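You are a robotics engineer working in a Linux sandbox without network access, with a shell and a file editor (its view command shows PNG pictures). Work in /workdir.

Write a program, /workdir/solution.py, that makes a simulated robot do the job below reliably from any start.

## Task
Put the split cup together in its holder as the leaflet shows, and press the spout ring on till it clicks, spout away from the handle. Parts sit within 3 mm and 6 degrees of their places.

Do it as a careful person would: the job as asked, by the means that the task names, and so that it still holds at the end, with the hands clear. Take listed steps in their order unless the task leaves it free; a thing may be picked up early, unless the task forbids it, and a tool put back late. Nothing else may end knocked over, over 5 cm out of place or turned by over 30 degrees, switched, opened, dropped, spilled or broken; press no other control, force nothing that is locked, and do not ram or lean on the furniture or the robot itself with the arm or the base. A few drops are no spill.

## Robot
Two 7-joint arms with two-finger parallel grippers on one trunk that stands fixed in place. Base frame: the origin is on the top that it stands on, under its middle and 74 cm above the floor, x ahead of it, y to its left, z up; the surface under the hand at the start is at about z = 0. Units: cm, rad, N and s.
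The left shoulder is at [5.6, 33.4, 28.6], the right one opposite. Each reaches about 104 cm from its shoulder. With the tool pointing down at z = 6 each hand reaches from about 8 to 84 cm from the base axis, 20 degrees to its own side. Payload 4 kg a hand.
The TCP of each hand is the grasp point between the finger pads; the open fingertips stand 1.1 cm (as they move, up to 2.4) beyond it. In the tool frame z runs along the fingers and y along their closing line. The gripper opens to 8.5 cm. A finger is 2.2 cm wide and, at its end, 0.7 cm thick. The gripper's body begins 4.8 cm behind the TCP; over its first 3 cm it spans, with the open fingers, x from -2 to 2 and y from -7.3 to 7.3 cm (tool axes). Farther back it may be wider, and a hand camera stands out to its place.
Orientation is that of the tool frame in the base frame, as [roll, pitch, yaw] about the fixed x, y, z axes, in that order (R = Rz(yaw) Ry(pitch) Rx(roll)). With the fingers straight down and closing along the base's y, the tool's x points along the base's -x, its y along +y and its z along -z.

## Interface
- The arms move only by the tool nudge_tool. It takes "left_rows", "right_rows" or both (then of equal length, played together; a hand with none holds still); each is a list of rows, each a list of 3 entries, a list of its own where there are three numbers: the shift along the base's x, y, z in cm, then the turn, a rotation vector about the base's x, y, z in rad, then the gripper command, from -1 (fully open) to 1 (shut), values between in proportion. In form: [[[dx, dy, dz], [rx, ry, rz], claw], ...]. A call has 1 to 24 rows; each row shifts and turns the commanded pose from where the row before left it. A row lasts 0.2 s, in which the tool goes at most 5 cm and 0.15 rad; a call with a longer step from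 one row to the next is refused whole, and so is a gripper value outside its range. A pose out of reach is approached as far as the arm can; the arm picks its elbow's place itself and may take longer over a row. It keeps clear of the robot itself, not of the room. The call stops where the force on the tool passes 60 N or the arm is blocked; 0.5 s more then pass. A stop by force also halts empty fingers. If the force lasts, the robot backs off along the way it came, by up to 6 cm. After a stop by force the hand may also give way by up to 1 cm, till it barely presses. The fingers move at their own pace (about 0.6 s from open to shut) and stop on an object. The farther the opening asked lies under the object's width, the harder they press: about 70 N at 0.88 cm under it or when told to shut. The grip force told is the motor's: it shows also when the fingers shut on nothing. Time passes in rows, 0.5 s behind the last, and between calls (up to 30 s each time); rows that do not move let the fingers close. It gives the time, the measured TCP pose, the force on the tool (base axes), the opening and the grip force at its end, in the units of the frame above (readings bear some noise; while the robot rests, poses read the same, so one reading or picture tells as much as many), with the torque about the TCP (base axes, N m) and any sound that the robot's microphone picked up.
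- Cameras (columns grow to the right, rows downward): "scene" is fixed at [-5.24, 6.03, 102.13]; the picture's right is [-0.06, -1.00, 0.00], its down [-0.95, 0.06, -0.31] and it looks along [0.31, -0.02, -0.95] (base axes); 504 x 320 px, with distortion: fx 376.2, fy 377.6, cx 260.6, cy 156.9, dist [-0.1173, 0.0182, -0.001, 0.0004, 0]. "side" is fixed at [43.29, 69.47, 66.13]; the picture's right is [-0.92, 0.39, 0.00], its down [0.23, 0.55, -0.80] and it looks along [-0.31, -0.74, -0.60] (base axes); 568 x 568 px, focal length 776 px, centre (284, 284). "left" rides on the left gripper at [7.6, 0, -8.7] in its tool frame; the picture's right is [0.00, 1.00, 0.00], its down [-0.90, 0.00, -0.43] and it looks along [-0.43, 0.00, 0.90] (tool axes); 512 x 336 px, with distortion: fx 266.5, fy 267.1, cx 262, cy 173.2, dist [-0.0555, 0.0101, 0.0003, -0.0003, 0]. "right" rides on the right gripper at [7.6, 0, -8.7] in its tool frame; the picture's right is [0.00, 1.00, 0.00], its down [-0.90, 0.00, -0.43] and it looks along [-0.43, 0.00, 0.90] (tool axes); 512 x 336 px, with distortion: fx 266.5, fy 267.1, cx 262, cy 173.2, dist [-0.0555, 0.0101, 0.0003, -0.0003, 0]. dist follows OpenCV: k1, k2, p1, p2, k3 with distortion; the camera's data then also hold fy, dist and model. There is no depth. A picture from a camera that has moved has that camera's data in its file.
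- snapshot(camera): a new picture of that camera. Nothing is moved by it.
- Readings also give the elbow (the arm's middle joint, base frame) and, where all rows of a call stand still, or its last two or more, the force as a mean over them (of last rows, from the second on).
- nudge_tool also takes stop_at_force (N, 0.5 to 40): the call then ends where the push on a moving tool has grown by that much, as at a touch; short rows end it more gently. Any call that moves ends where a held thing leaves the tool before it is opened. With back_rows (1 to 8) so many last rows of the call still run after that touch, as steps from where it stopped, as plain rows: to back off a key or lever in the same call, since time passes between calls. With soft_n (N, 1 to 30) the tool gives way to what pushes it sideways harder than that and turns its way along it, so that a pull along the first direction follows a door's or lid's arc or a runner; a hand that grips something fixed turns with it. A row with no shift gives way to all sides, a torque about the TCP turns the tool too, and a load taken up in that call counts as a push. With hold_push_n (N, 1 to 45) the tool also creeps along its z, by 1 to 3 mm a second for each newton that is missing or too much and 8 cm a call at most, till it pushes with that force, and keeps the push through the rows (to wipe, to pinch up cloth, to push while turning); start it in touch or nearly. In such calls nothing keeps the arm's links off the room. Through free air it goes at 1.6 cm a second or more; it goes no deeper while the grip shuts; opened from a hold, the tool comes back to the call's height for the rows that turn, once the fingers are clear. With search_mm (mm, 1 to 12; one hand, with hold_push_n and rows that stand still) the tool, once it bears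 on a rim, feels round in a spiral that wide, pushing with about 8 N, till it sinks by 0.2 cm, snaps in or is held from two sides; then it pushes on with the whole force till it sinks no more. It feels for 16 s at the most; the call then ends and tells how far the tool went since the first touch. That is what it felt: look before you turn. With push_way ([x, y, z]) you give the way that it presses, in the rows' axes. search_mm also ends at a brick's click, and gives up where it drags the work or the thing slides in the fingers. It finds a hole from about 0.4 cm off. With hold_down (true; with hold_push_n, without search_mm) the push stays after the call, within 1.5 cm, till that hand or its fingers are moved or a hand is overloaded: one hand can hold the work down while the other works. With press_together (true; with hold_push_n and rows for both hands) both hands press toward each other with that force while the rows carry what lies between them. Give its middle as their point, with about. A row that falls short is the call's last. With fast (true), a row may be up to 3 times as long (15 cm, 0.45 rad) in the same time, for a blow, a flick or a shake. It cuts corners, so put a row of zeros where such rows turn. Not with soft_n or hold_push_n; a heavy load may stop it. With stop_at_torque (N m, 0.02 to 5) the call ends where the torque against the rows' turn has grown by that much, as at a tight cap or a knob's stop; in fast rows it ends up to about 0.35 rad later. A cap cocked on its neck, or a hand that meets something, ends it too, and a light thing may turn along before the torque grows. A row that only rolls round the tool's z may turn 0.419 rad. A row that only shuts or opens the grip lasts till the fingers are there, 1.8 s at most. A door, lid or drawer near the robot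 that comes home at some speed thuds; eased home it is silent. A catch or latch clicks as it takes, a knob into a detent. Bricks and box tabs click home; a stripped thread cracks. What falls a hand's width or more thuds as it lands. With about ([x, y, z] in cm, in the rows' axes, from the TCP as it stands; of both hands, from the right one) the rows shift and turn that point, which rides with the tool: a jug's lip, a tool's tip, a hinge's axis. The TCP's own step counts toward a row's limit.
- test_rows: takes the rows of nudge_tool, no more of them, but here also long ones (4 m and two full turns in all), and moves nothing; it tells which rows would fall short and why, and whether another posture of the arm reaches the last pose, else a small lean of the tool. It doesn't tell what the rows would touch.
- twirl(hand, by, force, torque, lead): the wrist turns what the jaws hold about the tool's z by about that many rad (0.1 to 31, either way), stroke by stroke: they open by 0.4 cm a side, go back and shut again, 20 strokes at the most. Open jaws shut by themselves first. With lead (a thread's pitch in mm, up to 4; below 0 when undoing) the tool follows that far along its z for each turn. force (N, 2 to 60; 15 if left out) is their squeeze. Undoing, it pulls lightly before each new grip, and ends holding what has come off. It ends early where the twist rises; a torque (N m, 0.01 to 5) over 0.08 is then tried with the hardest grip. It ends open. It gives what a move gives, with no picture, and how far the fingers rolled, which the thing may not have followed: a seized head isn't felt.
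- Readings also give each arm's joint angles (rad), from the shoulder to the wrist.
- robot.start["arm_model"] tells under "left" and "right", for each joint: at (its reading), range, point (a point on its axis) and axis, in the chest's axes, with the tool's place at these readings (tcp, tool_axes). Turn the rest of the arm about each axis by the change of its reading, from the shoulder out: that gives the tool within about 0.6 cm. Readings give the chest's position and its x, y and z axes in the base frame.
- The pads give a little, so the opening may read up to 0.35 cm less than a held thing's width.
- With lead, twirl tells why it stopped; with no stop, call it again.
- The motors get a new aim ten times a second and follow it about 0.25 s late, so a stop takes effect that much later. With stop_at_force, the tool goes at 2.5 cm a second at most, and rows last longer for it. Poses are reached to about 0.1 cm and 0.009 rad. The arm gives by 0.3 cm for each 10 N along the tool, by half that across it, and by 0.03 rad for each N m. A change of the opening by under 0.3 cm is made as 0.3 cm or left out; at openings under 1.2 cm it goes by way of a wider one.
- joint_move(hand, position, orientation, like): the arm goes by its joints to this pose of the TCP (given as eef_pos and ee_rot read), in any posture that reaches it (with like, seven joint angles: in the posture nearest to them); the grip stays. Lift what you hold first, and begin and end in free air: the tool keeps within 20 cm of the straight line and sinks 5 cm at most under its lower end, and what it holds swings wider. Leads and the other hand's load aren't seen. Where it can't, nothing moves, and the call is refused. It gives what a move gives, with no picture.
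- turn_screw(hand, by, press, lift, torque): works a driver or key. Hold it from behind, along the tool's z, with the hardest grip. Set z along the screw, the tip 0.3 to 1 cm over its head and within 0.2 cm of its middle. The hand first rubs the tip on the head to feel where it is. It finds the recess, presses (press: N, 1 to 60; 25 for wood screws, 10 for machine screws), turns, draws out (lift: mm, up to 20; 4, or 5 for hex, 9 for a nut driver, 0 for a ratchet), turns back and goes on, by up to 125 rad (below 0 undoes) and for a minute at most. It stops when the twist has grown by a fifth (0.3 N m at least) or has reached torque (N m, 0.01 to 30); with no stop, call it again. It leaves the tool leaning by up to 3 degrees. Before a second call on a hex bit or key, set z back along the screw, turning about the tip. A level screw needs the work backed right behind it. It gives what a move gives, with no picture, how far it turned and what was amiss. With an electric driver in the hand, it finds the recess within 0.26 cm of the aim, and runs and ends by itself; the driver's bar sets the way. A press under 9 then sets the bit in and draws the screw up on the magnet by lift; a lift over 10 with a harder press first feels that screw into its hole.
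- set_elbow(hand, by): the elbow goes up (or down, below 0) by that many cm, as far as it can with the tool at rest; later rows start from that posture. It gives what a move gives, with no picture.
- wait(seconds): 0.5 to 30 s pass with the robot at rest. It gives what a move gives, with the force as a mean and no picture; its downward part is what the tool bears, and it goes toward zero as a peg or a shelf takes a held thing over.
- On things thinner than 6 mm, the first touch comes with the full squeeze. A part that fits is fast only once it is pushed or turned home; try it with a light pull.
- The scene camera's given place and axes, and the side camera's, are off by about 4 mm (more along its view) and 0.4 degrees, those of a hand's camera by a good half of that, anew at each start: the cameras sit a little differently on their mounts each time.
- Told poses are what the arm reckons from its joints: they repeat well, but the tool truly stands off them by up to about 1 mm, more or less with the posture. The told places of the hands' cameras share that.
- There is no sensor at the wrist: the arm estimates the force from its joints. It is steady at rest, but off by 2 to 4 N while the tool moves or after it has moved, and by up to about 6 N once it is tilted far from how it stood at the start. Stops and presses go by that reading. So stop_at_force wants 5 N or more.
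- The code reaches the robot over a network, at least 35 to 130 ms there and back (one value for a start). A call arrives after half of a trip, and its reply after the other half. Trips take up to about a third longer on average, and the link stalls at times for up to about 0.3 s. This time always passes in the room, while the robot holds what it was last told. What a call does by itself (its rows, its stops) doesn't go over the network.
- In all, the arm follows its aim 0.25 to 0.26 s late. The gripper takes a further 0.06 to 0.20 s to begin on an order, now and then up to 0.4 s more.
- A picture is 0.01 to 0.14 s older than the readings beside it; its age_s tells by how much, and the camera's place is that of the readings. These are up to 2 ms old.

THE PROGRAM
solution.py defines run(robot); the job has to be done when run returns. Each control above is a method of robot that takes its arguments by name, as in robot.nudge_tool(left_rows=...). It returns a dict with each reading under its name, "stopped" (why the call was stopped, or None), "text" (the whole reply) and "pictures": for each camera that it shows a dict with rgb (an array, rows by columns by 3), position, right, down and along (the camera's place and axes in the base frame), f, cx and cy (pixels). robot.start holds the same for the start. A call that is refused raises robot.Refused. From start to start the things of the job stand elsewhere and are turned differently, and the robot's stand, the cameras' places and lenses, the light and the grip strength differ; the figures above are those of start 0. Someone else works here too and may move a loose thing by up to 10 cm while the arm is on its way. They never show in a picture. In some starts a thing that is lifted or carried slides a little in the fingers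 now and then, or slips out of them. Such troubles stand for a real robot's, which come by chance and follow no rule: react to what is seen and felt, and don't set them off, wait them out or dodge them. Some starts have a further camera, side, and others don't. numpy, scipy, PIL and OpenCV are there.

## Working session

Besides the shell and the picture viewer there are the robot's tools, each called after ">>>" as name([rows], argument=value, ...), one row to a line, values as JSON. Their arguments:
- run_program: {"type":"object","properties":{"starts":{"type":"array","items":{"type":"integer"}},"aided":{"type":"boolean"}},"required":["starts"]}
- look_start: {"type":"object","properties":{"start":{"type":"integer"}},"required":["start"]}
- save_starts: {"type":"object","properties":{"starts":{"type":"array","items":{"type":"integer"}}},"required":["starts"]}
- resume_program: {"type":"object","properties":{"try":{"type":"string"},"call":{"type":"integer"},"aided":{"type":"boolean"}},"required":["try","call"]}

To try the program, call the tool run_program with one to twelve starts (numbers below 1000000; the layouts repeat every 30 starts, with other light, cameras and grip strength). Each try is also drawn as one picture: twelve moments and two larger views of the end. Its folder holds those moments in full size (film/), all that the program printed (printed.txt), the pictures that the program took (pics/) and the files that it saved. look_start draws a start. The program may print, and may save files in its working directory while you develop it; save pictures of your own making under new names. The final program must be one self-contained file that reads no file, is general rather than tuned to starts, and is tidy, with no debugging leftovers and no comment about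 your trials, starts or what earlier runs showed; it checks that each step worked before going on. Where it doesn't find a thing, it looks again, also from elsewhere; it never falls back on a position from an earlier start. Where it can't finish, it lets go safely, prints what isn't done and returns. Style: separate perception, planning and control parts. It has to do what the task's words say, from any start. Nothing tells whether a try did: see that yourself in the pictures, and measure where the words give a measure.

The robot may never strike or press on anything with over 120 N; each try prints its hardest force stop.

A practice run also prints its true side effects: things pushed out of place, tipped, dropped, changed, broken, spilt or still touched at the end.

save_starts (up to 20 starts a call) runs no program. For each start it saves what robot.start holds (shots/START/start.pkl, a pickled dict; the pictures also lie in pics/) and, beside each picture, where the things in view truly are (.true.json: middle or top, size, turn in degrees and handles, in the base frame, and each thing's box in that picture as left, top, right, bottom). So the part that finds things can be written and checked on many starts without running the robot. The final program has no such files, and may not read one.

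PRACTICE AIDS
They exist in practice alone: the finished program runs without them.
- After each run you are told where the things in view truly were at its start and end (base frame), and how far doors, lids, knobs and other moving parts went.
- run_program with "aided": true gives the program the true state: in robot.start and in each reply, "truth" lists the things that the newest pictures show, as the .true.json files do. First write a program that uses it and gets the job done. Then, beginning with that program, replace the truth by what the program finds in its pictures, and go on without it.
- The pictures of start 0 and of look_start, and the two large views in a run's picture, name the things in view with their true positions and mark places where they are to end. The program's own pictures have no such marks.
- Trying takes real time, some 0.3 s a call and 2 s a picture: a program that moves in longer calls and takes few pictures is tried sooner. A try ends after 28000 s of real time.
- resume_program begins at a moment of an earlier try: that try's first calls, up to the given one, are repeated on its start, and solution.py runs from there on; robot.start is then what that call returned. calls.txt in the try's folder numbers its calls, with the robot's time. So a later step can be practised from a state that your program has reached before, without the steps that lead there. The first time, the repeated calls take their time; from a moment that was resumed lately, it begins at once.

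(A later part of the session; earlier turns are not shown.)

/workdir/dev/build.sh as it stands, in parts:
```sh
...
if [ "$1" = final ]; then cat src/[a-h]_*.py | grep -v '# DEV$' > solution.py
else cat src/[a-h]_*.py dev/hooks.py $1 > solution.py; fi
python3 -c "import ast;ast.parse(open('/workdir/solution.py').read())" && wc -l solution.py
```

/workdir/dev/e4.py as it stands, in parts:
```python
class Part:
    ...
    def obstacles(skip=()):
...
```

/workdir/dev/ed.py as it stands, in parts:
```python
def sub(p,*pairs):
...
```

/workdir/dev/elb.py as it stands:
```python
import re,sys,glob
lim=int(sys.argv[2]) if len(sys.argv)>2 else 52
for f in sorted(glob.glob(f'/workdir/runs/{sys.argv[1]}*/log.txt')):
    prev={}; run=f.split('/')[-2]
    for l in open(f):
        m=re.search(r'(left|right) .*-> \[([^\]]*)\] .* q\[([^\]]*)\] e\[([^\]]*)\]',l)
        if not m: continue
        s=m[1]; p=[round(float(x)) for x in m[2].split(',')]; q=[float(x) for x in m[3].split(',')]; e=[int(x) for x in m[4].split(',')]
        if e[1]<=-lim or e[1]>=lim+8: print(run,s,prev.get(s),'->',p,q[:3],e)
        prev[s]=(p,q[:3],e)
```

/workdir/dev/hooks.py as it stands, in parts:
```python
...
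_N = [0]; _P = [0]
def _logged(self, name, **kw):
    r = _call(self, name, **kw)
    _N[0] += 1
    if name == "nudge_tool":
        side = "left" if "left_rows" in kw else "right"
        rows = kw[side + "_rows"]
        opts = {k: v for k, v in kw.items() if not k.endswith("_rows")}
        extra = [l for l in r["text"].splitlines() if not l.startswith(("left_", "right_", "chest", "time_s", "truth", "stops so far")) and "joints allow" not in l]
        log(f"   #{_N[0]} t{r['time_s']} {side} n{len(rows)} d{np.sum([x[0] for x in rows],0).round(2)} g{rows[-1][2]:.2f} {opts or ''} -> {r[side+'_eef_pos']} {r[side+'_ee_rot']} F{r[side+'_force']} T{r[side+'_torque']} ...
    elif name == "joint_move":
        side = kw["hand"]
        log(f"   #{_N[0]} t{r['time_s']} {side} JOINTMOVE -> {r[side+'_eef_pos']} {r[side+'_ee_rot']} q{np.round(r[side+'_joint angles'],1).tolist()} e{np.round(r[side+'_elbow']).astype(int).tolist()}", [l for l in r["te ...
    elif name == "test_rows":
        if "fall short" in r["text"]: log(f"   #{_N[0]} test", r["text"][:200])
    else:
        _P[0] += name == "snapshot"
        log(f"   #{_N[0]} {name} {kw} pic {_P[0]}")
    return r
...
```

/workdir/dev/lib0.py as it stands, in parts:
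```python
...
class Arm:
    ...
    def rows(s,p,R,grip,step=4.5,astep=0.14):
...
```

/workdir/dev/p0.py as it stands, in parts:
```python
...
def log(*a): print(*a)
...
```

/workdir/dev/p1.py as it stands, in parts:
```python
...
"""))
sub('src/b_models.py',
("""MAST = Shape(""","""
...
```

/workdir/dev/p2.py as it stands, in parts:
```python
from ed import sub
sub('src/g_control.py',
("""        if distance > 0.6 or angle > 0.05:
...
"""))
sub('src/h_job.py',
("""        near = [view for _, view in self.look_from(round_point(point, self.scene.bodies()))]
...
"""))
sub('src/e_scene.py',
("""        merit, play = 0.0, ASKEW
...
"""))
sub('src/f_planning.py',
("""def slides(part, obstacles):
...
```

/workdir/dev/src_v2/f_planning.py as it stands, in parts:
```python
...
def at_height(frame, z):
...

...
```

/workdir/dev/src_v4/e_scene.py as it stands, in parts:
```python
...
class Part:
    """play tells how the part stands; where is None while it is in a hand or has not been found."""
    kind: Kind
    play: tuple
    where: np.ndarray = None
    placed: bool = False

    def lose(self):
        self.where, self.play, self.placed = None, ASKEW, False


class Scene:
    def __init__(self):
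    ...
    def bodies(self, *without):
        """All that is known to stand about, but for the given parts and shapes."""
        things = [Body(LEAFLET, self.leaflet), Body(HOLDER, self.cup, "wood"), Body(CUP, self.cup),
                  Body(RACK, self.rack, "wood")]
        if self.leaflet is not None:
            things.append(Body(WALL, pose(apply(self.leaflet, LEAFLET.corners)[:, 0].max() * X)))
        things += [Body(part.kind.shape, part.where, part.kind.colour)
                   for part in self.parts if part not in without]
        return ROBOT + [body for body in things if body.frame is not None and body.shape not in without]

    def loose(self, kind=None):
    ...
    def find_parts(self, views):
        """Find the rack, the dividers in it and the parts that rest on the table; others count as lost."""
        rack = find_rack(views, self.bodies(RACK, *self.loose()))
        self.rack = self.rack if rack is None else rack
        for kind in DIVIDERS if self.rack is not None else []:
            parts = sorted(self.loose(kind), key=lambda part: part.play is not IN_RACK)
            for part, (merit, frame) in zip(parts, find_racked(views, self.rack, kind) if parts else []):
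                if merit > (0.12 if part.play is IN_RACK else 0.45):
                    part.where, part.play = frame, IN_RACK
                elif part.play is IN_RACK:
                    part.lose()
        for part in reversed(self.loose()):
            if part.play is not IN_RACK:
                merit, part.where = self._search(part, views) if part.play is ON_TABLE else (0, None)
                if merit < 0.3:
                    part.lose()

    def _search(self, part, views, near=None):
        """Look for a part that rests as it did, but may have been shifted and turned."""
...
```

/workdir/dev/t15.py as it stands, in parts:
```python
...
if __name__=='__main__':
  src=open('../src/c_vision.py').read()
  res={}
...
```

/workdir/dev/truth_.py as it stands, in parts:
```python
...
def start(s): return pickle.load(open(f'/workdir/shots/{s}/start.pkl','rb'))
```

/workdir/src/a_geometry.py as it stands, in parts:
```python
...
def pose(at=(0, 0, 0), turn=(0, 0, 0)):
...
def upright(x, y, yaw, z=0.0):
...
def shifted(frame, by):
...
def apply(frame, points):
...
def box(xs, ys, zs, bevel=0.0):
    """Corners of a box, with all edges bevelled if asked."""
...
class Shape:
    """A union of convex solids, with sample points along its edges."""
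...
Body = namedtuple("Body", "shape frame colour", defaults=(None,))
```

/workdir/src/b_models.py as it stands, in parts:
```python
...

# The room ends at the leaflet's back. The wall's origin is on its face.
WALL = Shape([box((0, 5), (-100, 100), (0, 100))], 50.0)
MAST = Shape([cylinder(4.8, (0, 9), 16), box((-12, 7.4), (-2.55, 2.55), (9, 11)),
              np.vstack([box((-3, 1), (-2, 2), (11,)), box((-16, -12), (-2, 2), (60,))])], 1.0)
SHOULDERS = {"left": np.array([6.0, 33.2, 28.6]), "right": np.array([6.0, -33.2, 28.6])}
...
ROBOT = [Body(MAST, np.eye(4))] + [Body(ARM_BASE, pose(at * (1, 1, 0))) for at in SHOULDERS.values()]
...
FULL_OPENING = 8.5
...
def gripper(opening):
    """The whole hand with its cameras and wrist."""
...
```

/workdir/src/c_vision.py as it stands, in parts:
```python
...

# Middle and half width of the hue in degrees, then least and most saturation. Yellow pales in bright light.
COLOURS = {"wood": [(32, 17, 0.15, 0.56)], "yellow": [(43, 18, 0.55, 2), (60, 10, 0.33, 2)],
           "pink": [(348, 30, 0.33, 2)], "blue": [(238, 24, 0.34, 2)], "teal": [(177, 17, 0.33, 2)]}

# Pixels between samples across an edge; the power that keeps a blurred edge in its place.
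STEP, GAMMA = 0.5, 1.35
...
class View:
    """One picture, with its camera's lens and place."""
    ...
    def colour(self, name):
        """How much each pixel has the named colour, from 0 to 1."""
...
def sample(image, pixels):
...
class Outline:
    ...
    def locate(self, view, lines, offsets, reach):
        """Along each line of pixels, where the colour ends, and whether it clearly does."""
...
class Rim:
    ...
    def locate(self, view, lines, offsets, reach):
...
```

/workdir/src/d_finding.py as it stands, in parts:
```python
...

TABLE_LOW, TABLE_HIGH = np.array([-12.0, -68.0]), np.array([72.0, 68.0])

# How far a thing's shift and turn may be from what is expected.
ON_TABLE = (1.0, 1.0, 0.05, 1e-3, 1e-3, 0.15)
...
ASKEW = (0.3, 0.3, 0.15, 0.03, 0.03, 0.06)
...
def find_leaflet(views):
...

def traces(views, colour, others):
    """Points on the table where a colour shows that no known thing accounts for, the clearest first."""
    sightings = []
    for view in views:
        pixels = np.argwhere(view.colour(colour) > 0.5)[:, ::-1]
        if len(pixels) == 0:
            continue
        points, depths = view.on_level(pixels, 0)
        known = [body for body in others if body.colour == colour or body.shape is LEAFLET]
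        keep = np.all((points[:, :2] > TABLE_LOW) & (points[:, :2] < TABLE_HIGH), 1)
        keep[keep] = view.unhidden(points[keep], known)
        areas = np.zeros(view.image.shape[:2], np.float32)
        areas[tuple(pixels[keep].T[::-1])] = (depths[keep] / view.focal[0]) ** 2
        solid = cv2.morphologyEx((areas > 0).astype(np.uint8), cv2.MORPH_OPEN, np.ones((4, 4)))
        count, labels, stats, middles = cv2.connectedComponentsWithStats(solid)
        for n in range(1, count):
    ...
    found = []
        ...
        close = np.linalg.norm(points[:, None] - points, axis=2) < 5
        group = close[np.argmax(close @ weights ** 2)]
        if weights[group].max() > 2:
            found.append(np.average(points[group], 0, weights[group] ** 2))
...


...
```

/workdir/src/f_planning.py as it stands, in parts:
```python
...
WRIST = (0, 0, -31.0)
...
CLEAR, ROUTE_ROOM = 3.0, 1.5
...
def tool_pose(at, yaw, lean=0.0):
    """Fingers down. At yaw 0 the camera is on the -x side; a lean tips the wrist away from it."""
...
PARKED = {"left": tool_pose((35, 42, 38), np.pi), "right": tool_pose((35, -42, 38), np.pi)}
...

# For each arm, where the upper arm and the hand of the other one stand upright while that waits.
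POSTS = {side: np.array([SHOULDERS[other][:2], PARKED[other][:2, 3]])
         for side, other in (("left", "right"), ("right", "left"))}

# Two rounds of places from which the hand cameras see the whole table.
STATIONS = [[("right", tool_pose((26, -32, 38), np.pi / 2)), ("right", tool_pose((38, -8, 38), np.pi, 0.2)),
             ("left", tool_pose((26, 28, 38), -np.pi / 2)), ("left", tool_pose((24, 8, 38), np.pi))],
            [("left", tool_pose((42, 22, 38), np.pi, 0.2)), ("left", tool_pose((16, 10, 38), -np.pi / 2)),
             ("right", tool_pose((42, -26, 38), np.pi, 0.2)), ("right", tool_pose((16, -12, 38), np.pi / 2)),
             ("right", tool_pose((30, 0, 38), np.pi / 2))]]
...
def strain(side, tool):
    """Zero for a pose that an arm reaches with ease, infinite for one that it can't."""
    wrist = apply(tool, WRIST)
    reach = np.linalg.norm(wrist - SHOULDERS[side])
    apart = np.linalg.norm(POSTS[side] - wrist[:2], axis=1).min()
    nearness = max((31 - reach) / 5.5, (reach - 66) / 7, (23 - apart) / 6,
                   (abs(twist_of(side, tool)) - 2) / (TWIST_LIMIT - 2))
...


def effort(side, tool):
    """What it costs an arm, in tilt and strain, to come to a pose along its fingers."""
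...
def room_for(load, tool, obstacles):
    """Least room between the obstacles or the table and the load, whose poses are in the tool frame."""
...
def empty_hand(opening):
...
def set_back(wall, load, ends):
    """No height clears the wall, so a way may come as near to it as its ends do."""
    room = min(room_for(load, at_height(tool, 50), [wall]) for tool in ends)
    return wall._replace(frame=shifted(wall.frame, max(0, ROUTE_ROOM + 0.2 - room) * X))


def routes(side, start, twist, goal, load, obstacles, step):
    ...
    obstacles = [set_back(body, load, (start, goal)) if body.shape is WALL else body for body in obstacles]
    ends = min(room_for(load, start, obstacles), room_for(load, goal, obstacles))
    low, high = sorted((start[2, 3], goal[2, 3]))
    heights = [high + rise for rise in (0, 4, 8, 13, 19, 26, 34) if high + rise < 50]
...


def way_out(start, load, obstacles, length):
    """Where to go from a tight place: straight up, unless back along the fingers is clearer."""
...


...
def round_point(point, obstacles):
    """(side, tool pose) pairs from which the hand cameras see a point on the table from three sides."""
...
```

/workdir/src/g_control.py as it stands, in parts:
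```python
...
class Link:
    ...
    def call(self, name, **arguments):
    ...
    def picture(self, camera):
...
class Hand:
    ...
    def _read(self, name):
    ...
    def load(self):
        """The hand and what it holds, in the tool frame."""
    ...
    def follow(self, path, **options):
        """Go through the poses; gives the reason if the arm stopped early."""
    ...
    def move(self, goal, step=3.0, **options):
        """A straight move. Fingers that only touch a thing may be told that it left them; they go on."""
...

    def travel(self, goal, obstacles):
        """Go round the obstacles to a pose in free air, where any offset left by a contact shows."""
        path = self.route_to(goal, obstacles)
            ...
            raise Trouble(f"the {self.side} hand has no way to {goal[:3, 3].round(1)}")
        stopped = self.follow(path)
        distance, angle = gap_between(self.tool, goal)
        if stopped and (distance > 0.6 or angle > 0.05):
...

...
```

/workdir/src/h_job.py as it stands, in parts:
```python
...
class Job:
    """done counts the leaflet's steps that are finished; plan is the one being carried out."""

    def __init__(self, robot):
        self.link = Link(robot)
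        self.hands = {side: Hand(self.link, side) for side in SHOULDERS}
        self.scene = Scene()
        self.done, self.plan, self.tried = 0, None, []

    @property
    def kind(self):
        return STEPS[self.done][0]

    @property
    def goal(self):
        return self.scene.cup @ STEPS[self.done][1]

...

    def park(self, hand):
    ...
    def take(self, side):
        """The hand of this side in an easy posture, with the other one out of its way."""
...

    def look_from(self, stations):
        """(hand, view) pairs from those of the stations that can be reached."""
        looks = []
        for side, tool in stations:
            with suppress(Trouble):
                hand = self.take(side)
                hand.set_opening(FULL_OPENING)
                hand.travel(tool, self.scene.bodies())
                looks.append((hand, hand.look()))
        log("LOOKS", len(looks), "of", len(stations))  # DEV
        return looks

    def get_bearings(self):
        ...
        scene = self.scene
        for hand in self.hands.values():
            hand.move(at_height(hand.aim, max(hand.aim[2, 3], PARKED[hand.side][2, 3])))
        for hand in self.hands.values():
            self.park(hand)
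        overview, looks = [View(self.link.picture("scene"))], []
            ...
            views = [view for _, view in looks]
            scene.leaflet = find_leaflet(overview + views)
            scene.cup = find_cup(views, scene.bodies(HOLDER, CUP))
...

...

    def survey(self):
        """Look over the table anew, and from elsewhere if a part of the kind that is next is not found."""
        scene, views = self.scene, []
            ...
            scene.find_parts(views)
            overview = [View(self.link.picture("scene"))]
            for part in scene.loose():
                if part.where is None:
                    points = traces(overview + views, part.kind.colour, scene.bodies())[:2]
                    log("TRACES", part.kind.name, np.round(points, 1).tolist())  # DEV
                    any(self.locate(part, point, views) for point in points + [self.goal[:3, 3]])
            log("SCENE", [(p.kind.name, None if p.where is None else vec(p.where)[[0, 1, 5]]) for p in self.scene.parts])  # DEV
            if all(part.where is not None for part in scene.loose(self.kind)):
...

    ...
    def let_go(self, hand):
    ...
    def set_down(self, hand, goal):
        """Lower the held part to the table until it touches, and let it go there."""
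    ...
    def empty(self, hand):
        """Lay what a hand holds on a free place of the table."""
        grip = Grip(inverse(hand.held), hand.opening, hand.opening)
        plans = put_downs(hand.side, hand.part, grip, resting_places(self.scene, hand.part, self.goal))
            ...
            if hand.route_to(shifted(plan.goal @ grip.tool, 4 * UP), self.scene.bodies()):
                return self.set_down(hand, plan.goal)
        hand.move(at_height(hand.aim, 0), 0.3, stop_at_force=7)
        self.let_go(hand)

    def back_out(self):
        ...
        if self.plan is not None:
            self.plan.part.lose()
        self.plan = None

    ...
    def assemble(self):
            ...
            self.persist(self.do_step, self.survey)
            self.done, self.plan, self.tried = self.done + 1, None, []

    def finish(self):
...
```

```bash
cd /workdir; cp -r src dev/src_v5; cat > /tmp/ed4.py <<'EOF'
from ed import sub
sub('src/b_models.py',
('''# The room ends at the leaflet's back. The wall's origin is on its face.
WALL = Shape([box((0, 5), (-100, 100), (0, 100))], 50.0)
''','''# The arms keep before the leaflet's back and within SIDE_LIMIT to either side, as if walls stood there.
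# A wall's origin is on its face.
SIDE_LIMIT = 65.0
WALL = Shape([box((0, 5), (-100, 100), (0, 100))], 50.0)
SIDES = [Body(WALL, upright(0, side * SIDE_LIMIT, side * np.pi / 2)) for side in (-1, 1)]
'''))
sub('src/c_vision.py',
('''Yellow pales in bright light.''','''Yellow and teal pale in glare.'''),
('''           "pink": [(348, 30, 0.33, 2)], "blue": [(238, 24, 0.34, 2)], "teal": [(177, 17, 0.33, 2)]}
''','''           "pink": [(348, 30, 0.33, 2)], "blue": [(238, 24, 0.34, 2)],
           "teal": [(177, 17, 0.33, 2), (184, 15, 0.23, 2)]}
'''))
sub('src/d_finding.py',
('''TABLE_LOW, TABLE_HIGH = np.array([-12.0, -68.0]), np.array([72.0, 68.0])
''','''TABLE_LOW, TABLE_HIGH = np.array([-3.0, -SIDE_LIMIT]), np.array([72.0, SIDE_LIMIT])
'''),
('''def traces(views, colour, others):
    """Points on the table where a colour shows that no known thing accounts for, the clearest first."""
''','''def traces(views, colour, others, near=None):
    """Points on the table where a colour shows that no known thing accounts for, the clear and near first."""
'''),
('''        group = close[np.argmax(close @ weights ** 2)]
''','''        remoteness = 0 if near is None else np.linalg.norm((points - near)[:, :2], axis=1) / 20
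        group = close[np.argmax(close @ weights ** 2 / (1 + remoteness ** 2) ** 2)]
'''))
sub('src/e_scene.py',
('''    """play tells how the part stands; where is None while it is in a hand or has not been found."""
''','''    """play tells how the part stands; where is None while it is in a hand or has not been found,
    and near is then a point near which it got lost."""
'''),
('''    placed: bool = False

    def lose(self):
        self.where, self.play, self.placed = None, ASKEW, False
''','''    placed: bool = False
    near: np.ndarray = None

    def lose(self, near=None):
        self.near = near if self.where is None else self.where[:3, 3]
        self.where, self.play, self.placed = None, ASKEW, False
'''),
('''        return ROBOT + [body''','''        return ROBOT + SIDES + [body'''),
('''                merit, part.where = self._search(part, views) if part.play is ON_TABLE else (0, None)
                if merit < 0.3:
                    part.lose()
''','''                merit, frame = self._search(part, views) if part.play is ON_TABLE else (0, None)
                if merit < 0.3:
                    part.lose(part.near)
                else:
                    part.where = frame
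'''))
sub('src/f_planning.py',
('''# For each arm, where the upper arm and the hand of the other one stand upright while that waits.
POSTS = {side: np.array([SHOULDERS[other][:2], PARKED[other][:2, 3]])
         for side, other in (("left", "right"), ("right", "left"))}
''','''OTHER = {"left": "right", "right": "left"}
ELBOW_LIMIT = SIDE_LIMIT - 7
'''),
('''    """Zero for a pose that an arm reaches with ease, infinite for one that it can't."""
    wrist = apply(tool, WRIST)
    reach = np.linalg.norm(wrist - SHOULDERS[side])
    apart = np.linalg.norm(POSTS[side] - wrist[:2], axis=1).min()
''','''    """Zero for a pose that an arm reaches with ease, infinite for one that it can't or that comes too near
    the other arm, whose upper arm and hand stand upright while it waits."""
    wrist, other = apply(tool, WRIST), OTHER[side]
    reach = np.linalg.norm(wrist - SHOULDERS[side])
    apart = min(np.linalg.norm((wrist - post)[:2]) for post in (SHOULDERS[other], PARKED[other][:3, 3]))
'''),
('''    """No height clears the wall, so a way may come as near to it as its ends do."""
''','''    """No height clears a wall, so a way may come as near to it as its ends do."""
'''),
('''    return wall._replace(frame=shifted(wall.frame, max(0, ROUTE_ROOM + 0.2 - room) * X))
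''','''    return wall._replace(frame=wall.frame @ pose(max(0, ROUTE_ROOM + 0.2 - room) * X))
'''),
('''    ends = min(room_for(load, start, obstacles), room_for(load, goal, obstacles))
''','''    obstacles.append(Body(gripper(FULL_OPENING), PARKED[OTHER[side]]))
    ends = min(room_for(load, start, obstacles), room_for(load, goal, obstacles))
'''),
('''def way_out(start''','''def outward(side, points):
    """How far points lie to an arm's own side."""
    return points[..., 1] * np.sign(SHOULDERS[side][1])


def sure_steps(side, start, elbow, path):
    """How many steps of a path the elbow stays within its limit, however the arm swings it."""
    wrists = np.array([apply(tool, WRIST) for tool in [start] + path])
    travelled = np.cumsum(np.linalg.norm(np.diff(wrists, axis=0), axis=1))
    farthest = np.minimum(outward(side, elbow) + travelled, outward(side, wrists[1:]) + 33)
    return max(1, np.argmax(np.append(farthest, np.inf) > ELBOW_LIMIT))


def way_out(start'''))
sub('src/g_control.py',
('''    @property
    def twist(self):
''','''    @property
    def elbow(self):
        return self._read("elbow")

    @property
    def twist(self):
'''),
('''        stopped = self.follow(path)
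        distance, angle''','''        stopped = None
        while path and not stopped:
            count = sure_steps(self.side, self.aim, self.elbow, path)
            stopped, path = self.follow(path[:count]), path[count:]
            self.tuck_elbow()
        distance, angle'''),
('''    def travel(self, goal, obstacles):
''','''    def tuck_elbow(self):
        """The arm picks its elbow's place itself; raising the elbow draws it in from the side."""
        if outward(self.side, self.elbow) > ELBOW_LIMIT - 14:
            with suppress(Trouble):
                self.link.call("set_elbow", hand=self.side, by=30)

    def travel(self, goal, obstacles):
'''))
sub('src/h_job.py',
('''    """done counts the leaflet's steps that are finished; plan is the one being carried out."""
''','''    """done counts the leaflet's steps that are finished; plan is the one being carried out.

    tried lists the picks of the present step, searched the points where its parts were looked for.
    """
'''),
('''        self.done, self.plan, self.tried = 0, None, []
''','''        self.done, self.plan, self.tried, self.searched = 0, None, [], []
'''),
('''            self.done, self.plan, self.tried = self.done + 1, None, []
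''','''            self.done, self.plan, self.tried, self.searched = self.done + 1, None, [], []
'''),
('''    def look_from(self, stations):
''','''    def overview(self):
        """A view of the whole table with both arms out of the way."""
        for hand in self.hands.values():
            self.park(hand)
        return View(self.link.picture("scene"))

    def look_from(self, stations):
'''),
('''        for hand in self.hands.values():
            self.park(hand)
        overview, looks = [View(self.link.picture("scene"))], []
''','''        overview, looks = self.overview(), []
'''),
('find_leaflet(overview + views)','find_leaflet([overview] + views)'),
('''    def survey(self):
''','''    def search(self, part, views):
        """Look for a lost part wherever its colour shows; points that were tried twice come last."""
        points = traces([self.overview()] + views, part.kind.colour, self.scene.bodies(), part.near)
        points.sort(key=lambda point: sum(np.linalg.norm(point - other) < 4 for other in self.searched) // 2)
        log("TRACES", part.kind.name, np.round(points, 1).tolist(), part.near)  # DEV
        for point in points[:3] + [self.goal[:3, 3]]:
            self.searched.append(point)
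            if self.locate(part, point, views):
                return

    def survey(self):
'''),
('''            overview = [View(self.link.picture("scene"))]
            for part in scene.loose():
                if part.where is None:
                    points = traces(overview + views, part.kind.colour, scene.bodies())[:2]
                    log("TRACES", part.kind.name, np.round(points, 1).tolist())  # DEV
                    any(self.locate(part, point, views) for point in points + [self.goal[:3, 3]])
''','''            for part in scene.loose():
                if part.where is None:
                    self.search(part, views)
'''),
('''        """Lay what a hand holds on a free place of the table."""
''','''        """Lay what a hand holds on a free place of the table, or else on whatever is under it."""
'''),
('''                return self.set_down(hand, plan.goal)
        hand.move(at_height(hand.aim, 0), 0.3, stop_at_force=7)
        self.let_go(hand)
''','''                with suppress(Trouble):
                    self.set_down(hand, plan.goal)
                break
        if hand.part is not None:
            hand.move(at_height(hand.aim, 0), 0.3, stop_at_force=7)
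            self.let_go(hand)
'''),
('''            self.plan.part.lose()
''','''            self.plan.part.lose(self.hands[self.plan.side].aim[:3, 3])
'''))
sub('dev/hooks.py',
('''    elif name == "joint_move":
        side = kw["hand"]
        log(f"   #{_N[0]} t{r['time_s']} {side} JOINTMOVE''','''    elif name in ("joint_move", "set_elbow"):
        side = kw["hand"]
        log(f"   #{_N[0]} t{r['time_s']} {side} {'JOINTMOVE' if name == 'joint_move' else 'SETELBOW'}'''))
EOF
PYTHONPATH=dev python3 /tmp/ed4.py
cat > dev/e13.py <<'EOF'
def _scene(robot, job):
    sc = job.scene
    for t in robot.start['truth']['things'] if isinstance(robot.start['truth'], dict) else robot.start['truth']:
        c = t['centre']; a = np.radians(t['yaw']); n = t['name']
        if 'leaflet' in n: sc.leaflet = upright(c[0], c[1], a + np.pi / 2) @ pose((-9.65, 0, 0))
        elif 'split' in n: sc.cup = upright(c[0], c[1] + 0.6, 0)
def run(robot):
    job = Job(robot); _scene(robot, job); sc = job.scene
    r = np.random.default_rng(int(robot.start['pictures']['scene']['rgb'].sum()))
    for hand in job.hands.values(): hand.move(at_height(hand.aim, 38))
    for hand in job.hands.values(): job.park(hand)
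    for n in range(45):
        k = r.random()
        if k < 0.15: sts = STATIONS[r.integers(2)]
        elif k < 0.35: sts = round_point(np.array([r.uniform(8, 55), r.uniform(-52, 20), 0]), sc.bodies())
        else:
            side = ['left', 'right'][int(r.random() < 0.8)]; sts = []
            while len(sts) < 3:
                y = r.uniform(-50, -20) if r.random() < 0.65 else r.uniform(-20, 40)
                t = tool_pose((r.uniform(10, 55), y, r.uniform(16, 24) if y > -35 else r.uniform(10, 20)), r.uniform(-4, 4), r.choice([0, 0.4, -0.4, 0.8, -0.8, 0.8, -0.8]))
                if effort(side, t) < 3.5 and room_for(empty_hand(8.5), t, sc.bodies()) > 2: sts.append((side, t))
        for side, t in sts:
            try:
                job.take(side).travel(t, sc.bodies())
            except Trouble as e: log("TROUBLE", e)
EOF
dev/build.sh dev/e13.py
cd dev; python3 - <<'EOF'
from p0 import *
import random
fs=sorted(glob.glob('/workdir/runs/02[1578]*/pics/*_[lrs][eic]*.png')); random.seed(1); fs=random.sample(fs,500)
new=COLOURS['teal']; rows=[]
for f in fs:
    v=View(vis.load(f)); COLOURS['teal']=new[:1]; a=v.colour('teal')>0.5; v._maps={}; COLOURS['teal']=new; b=v.colour('teal')>0.5
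    extra=b&~(cv2.dilate(a.astype(np.uint8),np.ones((3,3)))>0)
    rows.append((extra.sum(),a.sum(),f,extra))
rows.sort(key=lambda r:-r[0]); print([(int(r[0]),int(r[1])) for r in rows[:12]], np.percentile([r[0] for r in rows],[50,90,99]))
im=np.zeros((672,1536,3),np.uint8)
for k,(n,_,f,e) in enumerate([rows[i] for i in (0,1,3,6,12,25)]):
    p=vis.load(f)['rgb'].copy(); p[e]=(255,0,255); im[336*(k//3):336*(k//3)+p.shape[0],512*(k%3):512*(k%3)+p.shape[1]]=p[:336,:512] if p.shape[0]<=336 else 0
cv2.imwrite('/tmp/v.png',im[...,::-1])
EOF
```

```text
2156 solution.py
[(1552, 9074), (1188, 6965), (1069, 7836), (943, 8103), (642, 9888), (381, 21657), (379, 47), (368, 7886), (361, 354), (347, 11006), (335, 3345), (280, 3796)] [ 29.5  147.7  383.61]
```

View /tmp/v.png

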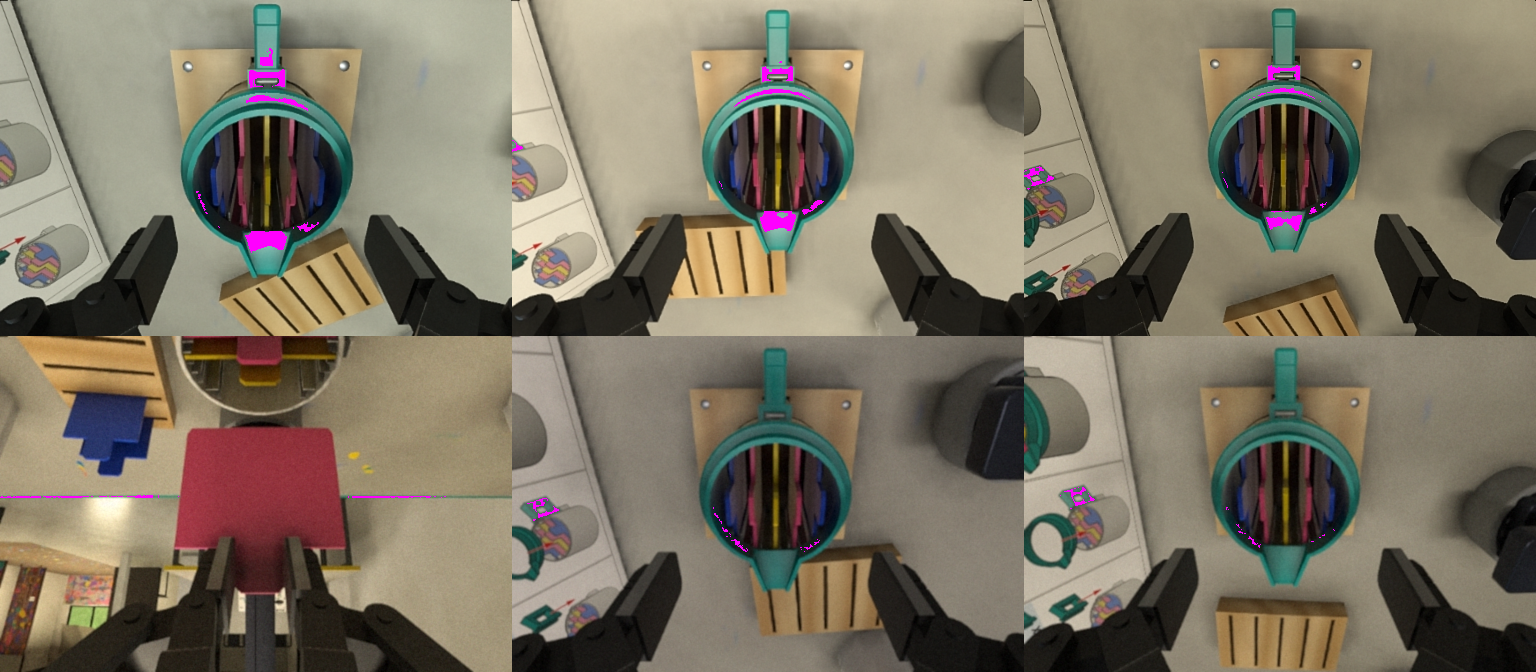

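>>> run_program(starts=[140,170], aided=true)

```text
start 140: the program ran to its end; ended at 1014 s after 512 calls; force stops 0; side effects: none; picture: runs/029_start140/film.png
truly, at the start (base frame, cm): medium divider middle [26.3, 24.0, 5.4], turned -173.0 degrees; narrow divider middle [19.9, 23.2, 5.4], turned -173.0 degrees; wide divider middle [29.4, 24.4, 5.4], turned -173.0 degrees; medium divider middle [32.6, 24.8, 5.4], turned -173.0 degrees; narrow divider middle [23.1, 23.6, 5.4], turned -173.0 degrees; cup handle middle [13.1, 10.9, 2.4], turned -58.0 degrees; spout ring middle [32.3, -5.7, 1.2], turned -96.0 degrees; cup leaflet middle [55.6, 15.2, 13.3], turned -90.0 degrees; split cup middle [25.0, 9.4, 4.6], turned -180.0 degrees; divider rack middle [26.3, 24.0, 1.3], turned -83.0 degrees
truly, at the end (base frame, cm): medium divider middle [26.3, 24.0, 5.4], turned -173.0 degrees; narrow divider middle [19.9, 23.2, 5.4], turned -173.0 degrees; wide divider middle [29.4, 24.4, 5.4], turned -173.0 degrees; medium divider middle [32.6, 24.8, 5.4], turned -173.0 degrees; narrow divider middle [23.1, 23.6, 5.4], turned -173.0 degrees; cup handle middle [13.1, 10.9, 2.4], turned -58.0 degrees; spout ring middle [32.3, -5.7, 1.2], turned -96.0 degrees; divider rack middle [26.3, 24.0, 1.3], turned -83.0 degrees; cup leaflet middle [55.6, 15.2, 13.3], turned -90.0 degrees

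start 170: the program ran to its end; ended at 945 s after 505 calls; force stops 0; side effects: none; picture: runs/029_start170/film.png
truly, at the start (base frame, cm): medium divider middle [26.3, 24.0, 5.4], turned -173.0 degrees; narrow divider middle [19.9, 23.2, 5.4], turned -173.0 degrees; wide divider middle [29.4, 24.4, 5.4], turned -173.0 degrees; medium divider middle [32.6, 24.8, 5.4], turned -173.0 degrees; narrow divider middle [23.1, 23.6, 5.4], turned -173.0 degrees; cup handle middle [13.1, 10.9, 2.4], turned -58.0 degrees; spout ring middle [32.3, -5.7, 1.2], turned -96.0 degrees; split cup middle [25.0, 9.4, 4.6], turned -180.0 degrees; cup leaflet middle [55.6, 15.2, 13.3], turned -90.0 degrees; divider rack middle [26.3, 24.0, 1.3], turned -83.0 degrees
truly, at the end (base frame, cm): medium divider middle [26.3, 24.0, 5.4], turned -173.0 degrees; narrow divider middle [19.9, 23.2, 5.4], turned -173.0 degrees; wide divider middle [29.4, 24.4, 5.4], turned -173.0 degrees; medium divider middle [32.6, 24.8, 5.4], turned -173.0 degrees; narrow divider middle [23.1, 23.6, 5.4], turned -173.0 degrees; cup handle middle [13.1, 10.9, 2.4], turned -58.0 degrees; spout ring middle [32.3, -5.7, 1.2], turned -96.0 degrees; split cup middle [25.0, 9.4, 4.6], turned -180.0 degrees; cup leaflet middle [55.6, 15.2, 13.3], turned -90.0 degrees
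```

```bash
cd /workdir; for s in 140 170; do f=runs/029_start$s/log.txt; echo == $s leant $(grep -c leant $f) setelbow $(grep -c SETELBOW $f) parkfail $(grep -c PARKFAIL $f); grep "^TROUBLE" $f | cut -c1-60 | sed 's/\[.*//' | sort | uniq -c; grep leant $f | cut -c1-330; done; python3 dev/elb.py 029 54 | cut -c1-150 | head -30; grep -B1 -A1 SETELBOW runs/029_start140/log.txt | grep -v " test " | sed 's/F\[.*w[0-9.]* //' | cut -c1-260 | head -30
```

```text
== 140 leant 1 setelbow 15 parkfail 0
      1 TROUBLE joint_move was refused: it found no way there; nothi
      1 TROUBLE the left hand has no way to 
      1 TROUBLE the right hand did not arrive: stopped in row 7 (rig
   #18 t41.7 right n8 d[1.35 2.75 0.  ] g-1.00  -> [43.67, -33.8, 21.91] [3.124, -0.731, 0.366] F[0.4, -0.5, -0.7] T[0.16, -0.14, 0.14] w8.53 q[1.5, -0.8, 1.3, 2.5, 1.6, 0.5, -1.0] e[6, -62, 59] ['the right upper arm leant on something, up to 72 N', 'hardest press of base, trunk or arm so far: 56 N', 'stopped in row 7 (right han
== 170 leant 0 setelbow 7 parkfail 0
      1 TROUBLE the left hand has no way to 
029_start140 right ([40, -34, 22], [-0.1, -0.1, -0.3], [2, -33, 71]) -> [44, -34, 22] [1.5, -0.8, 1.3] [6, -62, 59]
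029_start140 right ([44, -34, 22], [1.4, -0.4, 1.5], [4, -49, 68]) -> [44, -34, 28] [1.2, -0.6, 1.1] [-1, -54, 64]
   #18 t41.7 right n8 d[1.35 2.75 0.  ] g-1.00  -> [43.67, -33.8, 21.91] [3.124, -0.731, 0.366] the measured one']
   #19 t46.5 right SETELBOW -> [43.67, -33.79, 21.9] [3.124, -0.733, 0.366] q[1.4, -0.4, 1.5, 2.5, 0.9, 0.0, -0.3] e[4, -49, 68] ['right hand out of reach, approached as far as the arm can: row 1', 'hardest press of base, trunk or arm so far: 56 N', 'stops so 
TROUBLE the right hand did not arrive: stopped in row 7 (right hand): the arm was blocked (upper arm on something outside); the commanded pose is now the measured one
   #21 t47.6 right n2 d[0.   0.   6.44] g-1.00  -> [43.72, -33.82, 28.36] [3.124, -0.731, 0.367] q[1.2, -0.6, 1.1, 2.4, 0.7, 0.4, -0.2] e[-1, -54, 64] ['hardest press of base, trunk or arm so far: 56 N']
   #22 t51.8 right SETELBOW -> [43.74, -33.8, 28.32] [3.124, -0.731, 0.367] q[0.4, -0.2, 0.7, 2.4, -0.8, 0.4, 1.3] e[-1, -36, 70] ['right hand out of reach, approached as far as the arm can: row 1', 'hardest press of base, trunk or arm so far: 56 N', 'stops so
   #23 t54.2 right n8 d[-5.42  0.    9.65] g-1.00  -> [38.27, -33.89, 38.11] [3.133, -0.28, 0.136] q[-0.1, -0.2, 0.0, 1.8, -0.0, 1.2, 0.2] e[-1, -33, 70] ['hardest press of base, trunk or arm so far: 56 N']
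--
   #68 t144.3 right n17 d[3.92 6.97 0.  ] g-1.00  -> [52.75, -41.11, 21.96] [3.14, -0.001, 1.068] q[-0.6, 0.6, -0.8, 1.5, 0.4, 1.2, 0.9] e[24, -47, 64] ['hardest press of base, trunk or arm so far: 56 N']
   #69 t145.8 right SETELBOW -> [52.74, -41.05, 21.92] [3.14, -0.002, 1.065] q[-0.5, 0.5, -0.4, 1.5, 0.2, 1.2, 1.0] e[24, -42, 66] ['right hand out of reach, approached as far as the arm can: row 1', 'hardest press of base, trunk or arm so far: 56 N', 'stops s
   #71 t151.1 right n23 d[-13.14  -7.27   0.  ] g-1.00  -> [39.59, -48.43, 22.0] [3.141, 0.002, -1.895] q[-0.2, 0.2, 0.2, 1.9, -0.1, 1.0, -1.4] e[16, -36, 69] ['hardest press of base, trunk or arm so far: 56 N']
--
   #127 t272.8 right n6 d[-0.17 -1.98  0.  ] g-1.00  -> [35.57, -34.23, 21.3] [3.14, 0.803, -0.855] q[-0.6, 0.6, -0.3, 1.7, -0.2, 1.6, -0.5] e[26, -47, 63] ['hardest press of base, trunk or arm so far: 56 N']
   #128 t274.1 right SETELBOW -> [35.54, -34.18, 21.26] [3.138, 0.806, -0.859] q[-0.4, 0.6, -0.1, 1.7, -0.3, 1.6, -0.4] e[28, -43, 63] ['right hand out of reach, approached as far as the arm can: row 1', 'hardest press of base, trunk or arm so far: 56 N', 'sto
   #129 t275.9 right n2 d[ 0.    0.   -4.61] g-1.00  -> [35.62, -34.21, 16.7] [3.138, 0.804, -0.859] q[-0.4, 0.7, -0.1, 1.7, -0.3, 1.5, -0.3] e[30, -44, 61] ['hardest press of base, trunk or arm so far: 56 N']
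   #130 t276.8 right SETELBOW -> [35.62, -34.2, 16.69] [3.138, 0.806, -0.859] q[-0.4, 0.7, -0.1, 1.7, -0.3, 1.5, -0.3] e[30, -44, 61] ['right hand out of reach, approached as far as the arm can: row 1', 'hardest press of base, trunk or arm so far: 56 N', 'stop
   #132 t278.0 right n3 d[1.08 3.28 4.21] g-1.00  -> [36.75, -30.89, 20.86] [3.14, 0.707, -0.827] q[-0.3, 0.6, -0.1, 1.7, -0.3, 1.5, -0.4] e[27, -41, 64] ['hardest press of base, trunk or arm so far: 56 N']
--
   #217 t437.7 right n8 d[-3.52  7.55  5.87] g-1.00  -> [44.26, -36.88, 20.35] [-3.14, -0.201, 1.616] q[-0.8, 0.4, -0.8, 1.8, 0.1, 1.0, 1.6] e[18, -46, 67] ['hardest press of base, trunk or arm so far: 56 N']
   #218 t440.0 right SETELBOW -> [44.27, -36.87, 20.31] [-3.138, -0.203, 1.618] q[-0.2, 0.3, 0.0, 1.8, -0.2, 1.1, 2.0] e[19, -37, 68] ['right hand out of reach, approached as far as the arm can: row 1', 'hardest press of base, trunk or arm so far: 56 N', 'stop
   #219 t441.8 right n6 d[-3.52  7.55  0.  ] g-1.00  -> [40.7, -29.33, 20.34] [-3.134, -0.81, 1.416] q[-0.6, 0.4, -0.1, 2.1, -0.8, 1.1, 2.5] e[20, -44, 67] ['hardest press of base, trunk or arm so far: 56 N']
--
   #226 t452.3 right n15 d[ -6.85 -46.95  16.81] g-1.00  -> [27.18, -24.31, 37.07] [-3.138, -0.001, -1.388] q[1.4, -0.3, 0.7, 1.8, 0.2, 1.6, -2.1] e[5, -46, 68] ['hardest press of base, trunk or arm so far: 56 N']
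   #227 t453.6 right SETELBOW -> [27.17, -24.23, 37.18] [-3.138, -0.004, -1.386] q[1.2, -0.3, 0.6, 1.8, 0.2, 1.5, -2.1] e[3, -44, 69] ['right hand out of reach, approached as far as the arm can: row 1', 'hardest press of base, trunk or arm so far: 56 N', 'stop
   #228 t454.6 right n2 d[-1.14 -7.83  0.86] g-1.00  -> [25.98, -32.14, 37.96] [-3.135, 0.002, -1.564] q[1.1, -0.4, 0.6, 1.9, 0.2, 1.6, -2.1] e[-1, -48, 67] ['hardest press of base, trunk or arm so far: 56 N']
   #229 t456.5 right SETELBOW -> [26.03, -32.07, 37.95] [-3.138, -0.004, -1.562] q[0.6, -0.3, 0.3, 1.9, 0.1, 1.6, -1.8] e[-4, -40, 69] ['right hand out of reach, approached as far as the arm can: row 1', 'hardest press of base, trunk or arm so far: 56 N', 'sto
   #231 t460.5 right n13 d[12. 24.  0.] g-1.00  -> [38.04, -8.06, 38.01] [-3.138, -0.206, 0.0] q[0.8, 0.1, 0.1, 1.5, 0.1, 1.4, -0.8] e[9, -30, 70] ['hardest press of base, trunk or arm so far: 56 N']
--
   #261 t517.3 right n12 d[11.42 12.55  2.21] g-1.00  -> [52.81, -28.55, 19.51] [3.14, -0.801, 0.382] q[-1.0, 0.5, -1.1, 2.3, 2.6, 0.3, -2.1] e[17, -51, 65] ['hardest press of base, trunk or arm so far: 56 N']
   #262 t518.5 right SETELBOW -> [52.85, -28.53, 19.5] [-3.14, -0.803, 0.379] q[-0.9, 0.5, -1.0, 2.4, 2.8, 0.2, -2.3] e[17, -50, 65] ['right hand out of reach, approached as far as the arm can: row 1', 'hardest press of base, trunk or arm so far: 56 N', 'stops
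   #264 t519.7 right n2 d[0.   0.   7.44] g-1.00  -> [52.79, -28.54, 26.87] [-3.141, -0.801, 0.379] q[-1.2, 0.3, -1.2, 2.2, 2.7, -0.1, -2.3] e[10, -44, 69] ['hardest press of base, trunk or arm so far: 56 N']
```

```bash
cd /workdir; cat > dev/elb2.py <<'EOF'
import re,sys,glob,numpy as np
from scipy.spatial.transform import Rotation as R
rows=[]
for f in sorted(glob.glob(f'/workdir/runs/{sys.argv[1]}*/log.txt')):
    prev={}; run=f.split('/')[-2]
    for l in open(f):
        m=re.search(r'#(\d+) t\S+ (left|right) (\S+).*-> \[([^\]]*)\] \[([^\]]*)\].* q\[([^\]]*)\] e\[([^\]]*)\]',l)
        if not m: continue
        s=m[2]; p,r,q,e=[np.array([float(x) for x in m[i].split(',')]) for i in (4,5,6,7)]
        w=p-31*R.from_euler('xyz',r).as_matrix()[:,2]; sg=1 if s=='left' else -1
        if s in prev and m[3][0]=='n':
            d=np.linalg.norm(w-prev[s][0]); de=sg*(e[1]-prev[s][1][1])
            if de>5 and sg*e[1]>42: rows.append((de/max(d,1),run,m[1],s,m[3],de,round(d,1),sg*e[1],round(sg*w[1]),round(np.linalg.norm(w-[6,33.2*sg,28.6])),q.tolist()))
        prev[s]=(w,e)
for r in sorted(rows,reverse=True)[:22]: print(round(r[0],2),*r[1:])
EOF
python3 dev/elb2.py 02; grep -B4 "^TROUBLE joint_move" runs/029_start140/log.txt | sed 's/F\[.*w[0-9.]* //' | cut -c1-200;  grep -A4 "^TROUBLE joint_move" runs/029_start140/log.txt | sed 's/F\[.*w[0-9.]* //' | cut -c1-200; grep -B8 "^TROUBLE the right hand did" runs/029_start140/log.txt | sed 's/F\[.*w[0-9.]* //' | cut -c1-180
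```

```text
4.34 028_start152 191 left n24 37.0 8.5 51.0 22 38 [0.8, -0.6, -0.4, 2.1, -0.3, 1.6, 0.7]
3.53 029_start170 331 right n7 7.0 2.0 48.0 45 30 [-1.6, 0.4, -1.3, 2.3, 0.6, 0.8, 0.3]
2.34 029_start140 18 right n8 29.0 12.4 62.0 41 26 [1.5, -0.8, 1.3, 2.5, 1.6, 0.5, -1.0]
1.57 029_start140 354 right n10 10.0 6.4 52.0 42 51 [1.5, -0.5, 1.2, 1.7, 0.4, 1.6, -0.3]
1.21 029_start170 457 left n16 18.0 14.9 45.0 36 34 [1.4, -0.3, 1.3, 2.2, 0.2, 1.0, -1.4]
1.0 028_start146 487 right n22 55.0 54.8 65.0 60 34 [-1.4, 0.9, -0.6, 2.2, -1.0, 0.5, 2.7]
0.96 029_start140 473 right n4 17.0 17.8 52.0 45 34 [1.4, -0.5, 1.5, 2.2, 0.3, 0.7, 0.7]
0.92 029_start140 261 right n12 14.0 15.3 51.0 37 29 [-1.0, 0.5, -1.1, 2.3, 2.6, 0.3, -2.1]
0.9 027_start133 219 right n7 6.0 6.7 47.0 26 47 [-0.6, 0.6, -1.2, 1.8, 0.6, 1.2, 1.8]
0.89 021_start73 507 right n13 14.0 15.7 44.0 15 53 [-0.5, 0.5, -1.7, 1.5, 0.5, 1.7, -1.2]
0.89 020_start56 532 right n13 14.0 15.8 44.0 15 53 [-0.5, 0.5, -1.7, 1.5, 0.5, 1.7, -1.2]
0.89 020_start50 109 right n13 14.0 15.8 44.0 15 53 [-0.5, 0.6, -1.8, 1.5, 0.6, 1.7, -1.3]
0.88 029_start140 226 right n15 44.0 50.2 46.0 24 46 [1.4, -0.3, 0.7, 1.8, 0.2, 1.6, -2.1]
0.84 028_start146 498 right n7 6.0 7.1 45.0 50 48 [-0.8, 0.4, -0.5, 1.7, 0.2, 1.1, -1.4]
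0.84 028_start152 582 right n12 9.0 10.8 49.0 23 36 [-0.9, 0.5, -1.7, 2.1, 0.6, 1.1, 1.5]
0.83 029_start140 398 right n13 13.0 15.7 43.0 15 53 [-0.5, 0.5, -1.7, 1.5, 0.5, 1.6, -1.1]
0.83 028_start158 156 right n12 9.0 10.9 53.0 27 43 [-0.8, 0.7, -1.5, 1.9, 0.7, 1.3, 1.6]
0.82 029_start140 495 right n13 13.0 15.8 43.0 15 53 [-0.5, 0.5, -1.7, 1.5, 0.5, 1.6, -1.1]
0.82 020_start56 136 right n13 45.0 54.8 53.0 31 26 [-1.2, 0.5, -1.7, 2.5, 0.3, 0.6, 1.1]
0.74 028_start158 139 right n24 43.0 57.8 55.0 35 42 [-0.8, 0.8, -1.1, 1.9, 0.9, 1.0, -0.0]
0.74 028_start140 143 right n13 29.0 39.4 62.0 49 48 [-1.1, 0.9, -1.3, 1.7, 0.2, 1.0, 1.4]
0.73 027_start122 229 right n20 33.0 45.0 57.0 42 32 [-1.0, 0.7, -1.0, 2.3, 0.4, 0.5, 1.3]
   #288 t578.8 right n24 d[-8.18 27.39  0.  ] g-1.00  -> [46.67, -6.75, 20.84] [-3.14, 0.365, 2.522] q[1.4, 0.6, 0.8, 1.7, 3.1, -0.9, -1.2] e[12, -11, 64] ['hardest press of base, trunk or arm so far:
   #289 t581.3 right n10 d[-3.07 10.27 -2.34] g-1.00  -> [43.61, 3.52, 18.53] [3.141, 0.801, -2.744] q[1.6, 0.5, 0.9, 2.2, 2.8, 0.1, -0.3] e[5, -12, 65] ['hardest press of base, trunk or arm so far: 5
   #291 t585.4 right n16 d[-14.07 -34.7    2.63] g-1.00  -> [29.44, -31.12, 21.12] [-3.136, 0.398, 1.784] q[1.8, 0.7, 1.9, 2.3, 2.8, -1.0, -1.0] e[1, -6, 61] ['hardest press of base, trunk or arm so f
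   #293 t590.0 right n20 d[ 5.63  0.   16.87] g-1.00  -> [35.21, -31.15, 37.94] [-3.14, -0.003, -0.005] q[1.2, 0.7, 2.2, 1.7, 2.6, -1.9, -2.2] e[17, -7, 60] ['hardest press of base, trunk or arm so fa
TROUBLE joint_move was refused: it found no way there; nothing moved
TROUBLE joint_move was refused: it found no way there; nothing moved
   #295 t591.2 right n2 d[-0.21  0.    0.06] g-1.00  -> [34.95, -31.13, 37.97] [-3.138, -0.002, -0.005] q[1.2, 0.7, 2.2, 1.7, 2.6, -1.9, -2.2] e[17, -7, 60] ['hardest press of base, trunk or arm so fa
   #296 t605.7 right JOINTMOVE -> [35.03, -42.02, 37.95] [3.14, -0.002, -0.002] q[-0.1, -0.0, 0.2, 1.7, 0.0, 1.5, 0.3] e[5, -33, 71] ['hardest press of base, trunk or arm so far: 56 N', 'stops so far:
   #298 t609.2 left n14 d[ 15.65 -29.6  -16.02] g-1.00  -> [50.62, 12.38, 22.04] [-3.142, 0.0, -0.443] q[0.4, 0.5, -0.1, 1.5, 0.0, 1.2, -0.0] e[25, 26, 65] ['hardest press of base, trunk or arm so far
   #300 t613.7 left n19 d[-0.7   7.97  8.  ] g-1.00  -> [49.97, 20.4, 29.96] [-3.141, 0.003, 1.656] q[0.5, 0.4, 0.4, 1.4, -0.1, 1.4, -1.8] e[20, 26, 68] ['hardest press of base, trunk or arm so far: 5
   #10 t21.3 right JOINTMOVE -> [34.97, -42.0, 38.0] [-3.14, 0.002, -0.002] q[-0.3, -0.0, 0.1, 1.6, 0.0, 1.5, 0.3] e[5, -33, 71] []
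   #12 t26.8 right n24 d[ 1.15  0.41 -3.82] g-1.00  -> [36.19, -41.53, 34.16] [-3.14, -0.004, -2.916] q[-0.2, 0.0, 0.0, 1.7, 0.0, 1.4, -2.6] e[6, -34, 71] 
   #13 t28.5 right n5 d[  0.     0.   -19.08] g-1.00  -> [36.13, -41.52, 15.07] [-3.14, -0.004, -2.915] q[-0.3, 0.2, -0.0, 2.2, 0.0, 0.7, -2.7] e[16, -37, 69] 
   #14 t29.3 right n1 d[ 0.    0.   -3.82] g-1.00  -> [36.18, -41.52, 11.28] [-3.14, -0.004, -2.915] q[-0.3, 0.3, -0.0, 2.2, 0.0, 0.6, -2.7] e[19, -38, 68] 
   #16 t32.0 right n10 d[ 1.18  2.41 10.62] g-1.00  -> [37.34, -39.21, 21.87] [3.138, -0.192, -2.059] q[-0.2, 0.2, -0.2, 2.0, 0.2, 1.1, -2.2] e[14, -35, 70] 
   #17 t35.4 right n14 d[2.36 4.82 0.  ] g-1.00  -> [39.68, -34.34, 21.91] [3.14, -0.581, -0.338] q[-0.1, -0.1, -0.3, 2.5, 0.8, 0.4, -1.3] e[2, -33, 71] 
   #18 t41.7 right n8 d[1.35 2.75 0.  ] g-1.00  -> [43.67, -33.8, 21.91] [3.124, -0.731, 0.366] the measured one']
   #19 t46.5 right SETELBOW -> [43.67, -33.79, 21.9] [3.124, -0.733, 0.366] q[1.4, -0.4, 1.5, 2.5, 0.9, 0.0, -0.3] e[4, -49, 68] ['right hand out of reach, approached as far as the
TROUBLE the right hand did not arrive: stopped in row 7 (right hand): the arm was blocked (upper arm on something outside); the commanded pose is now the measured one
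```

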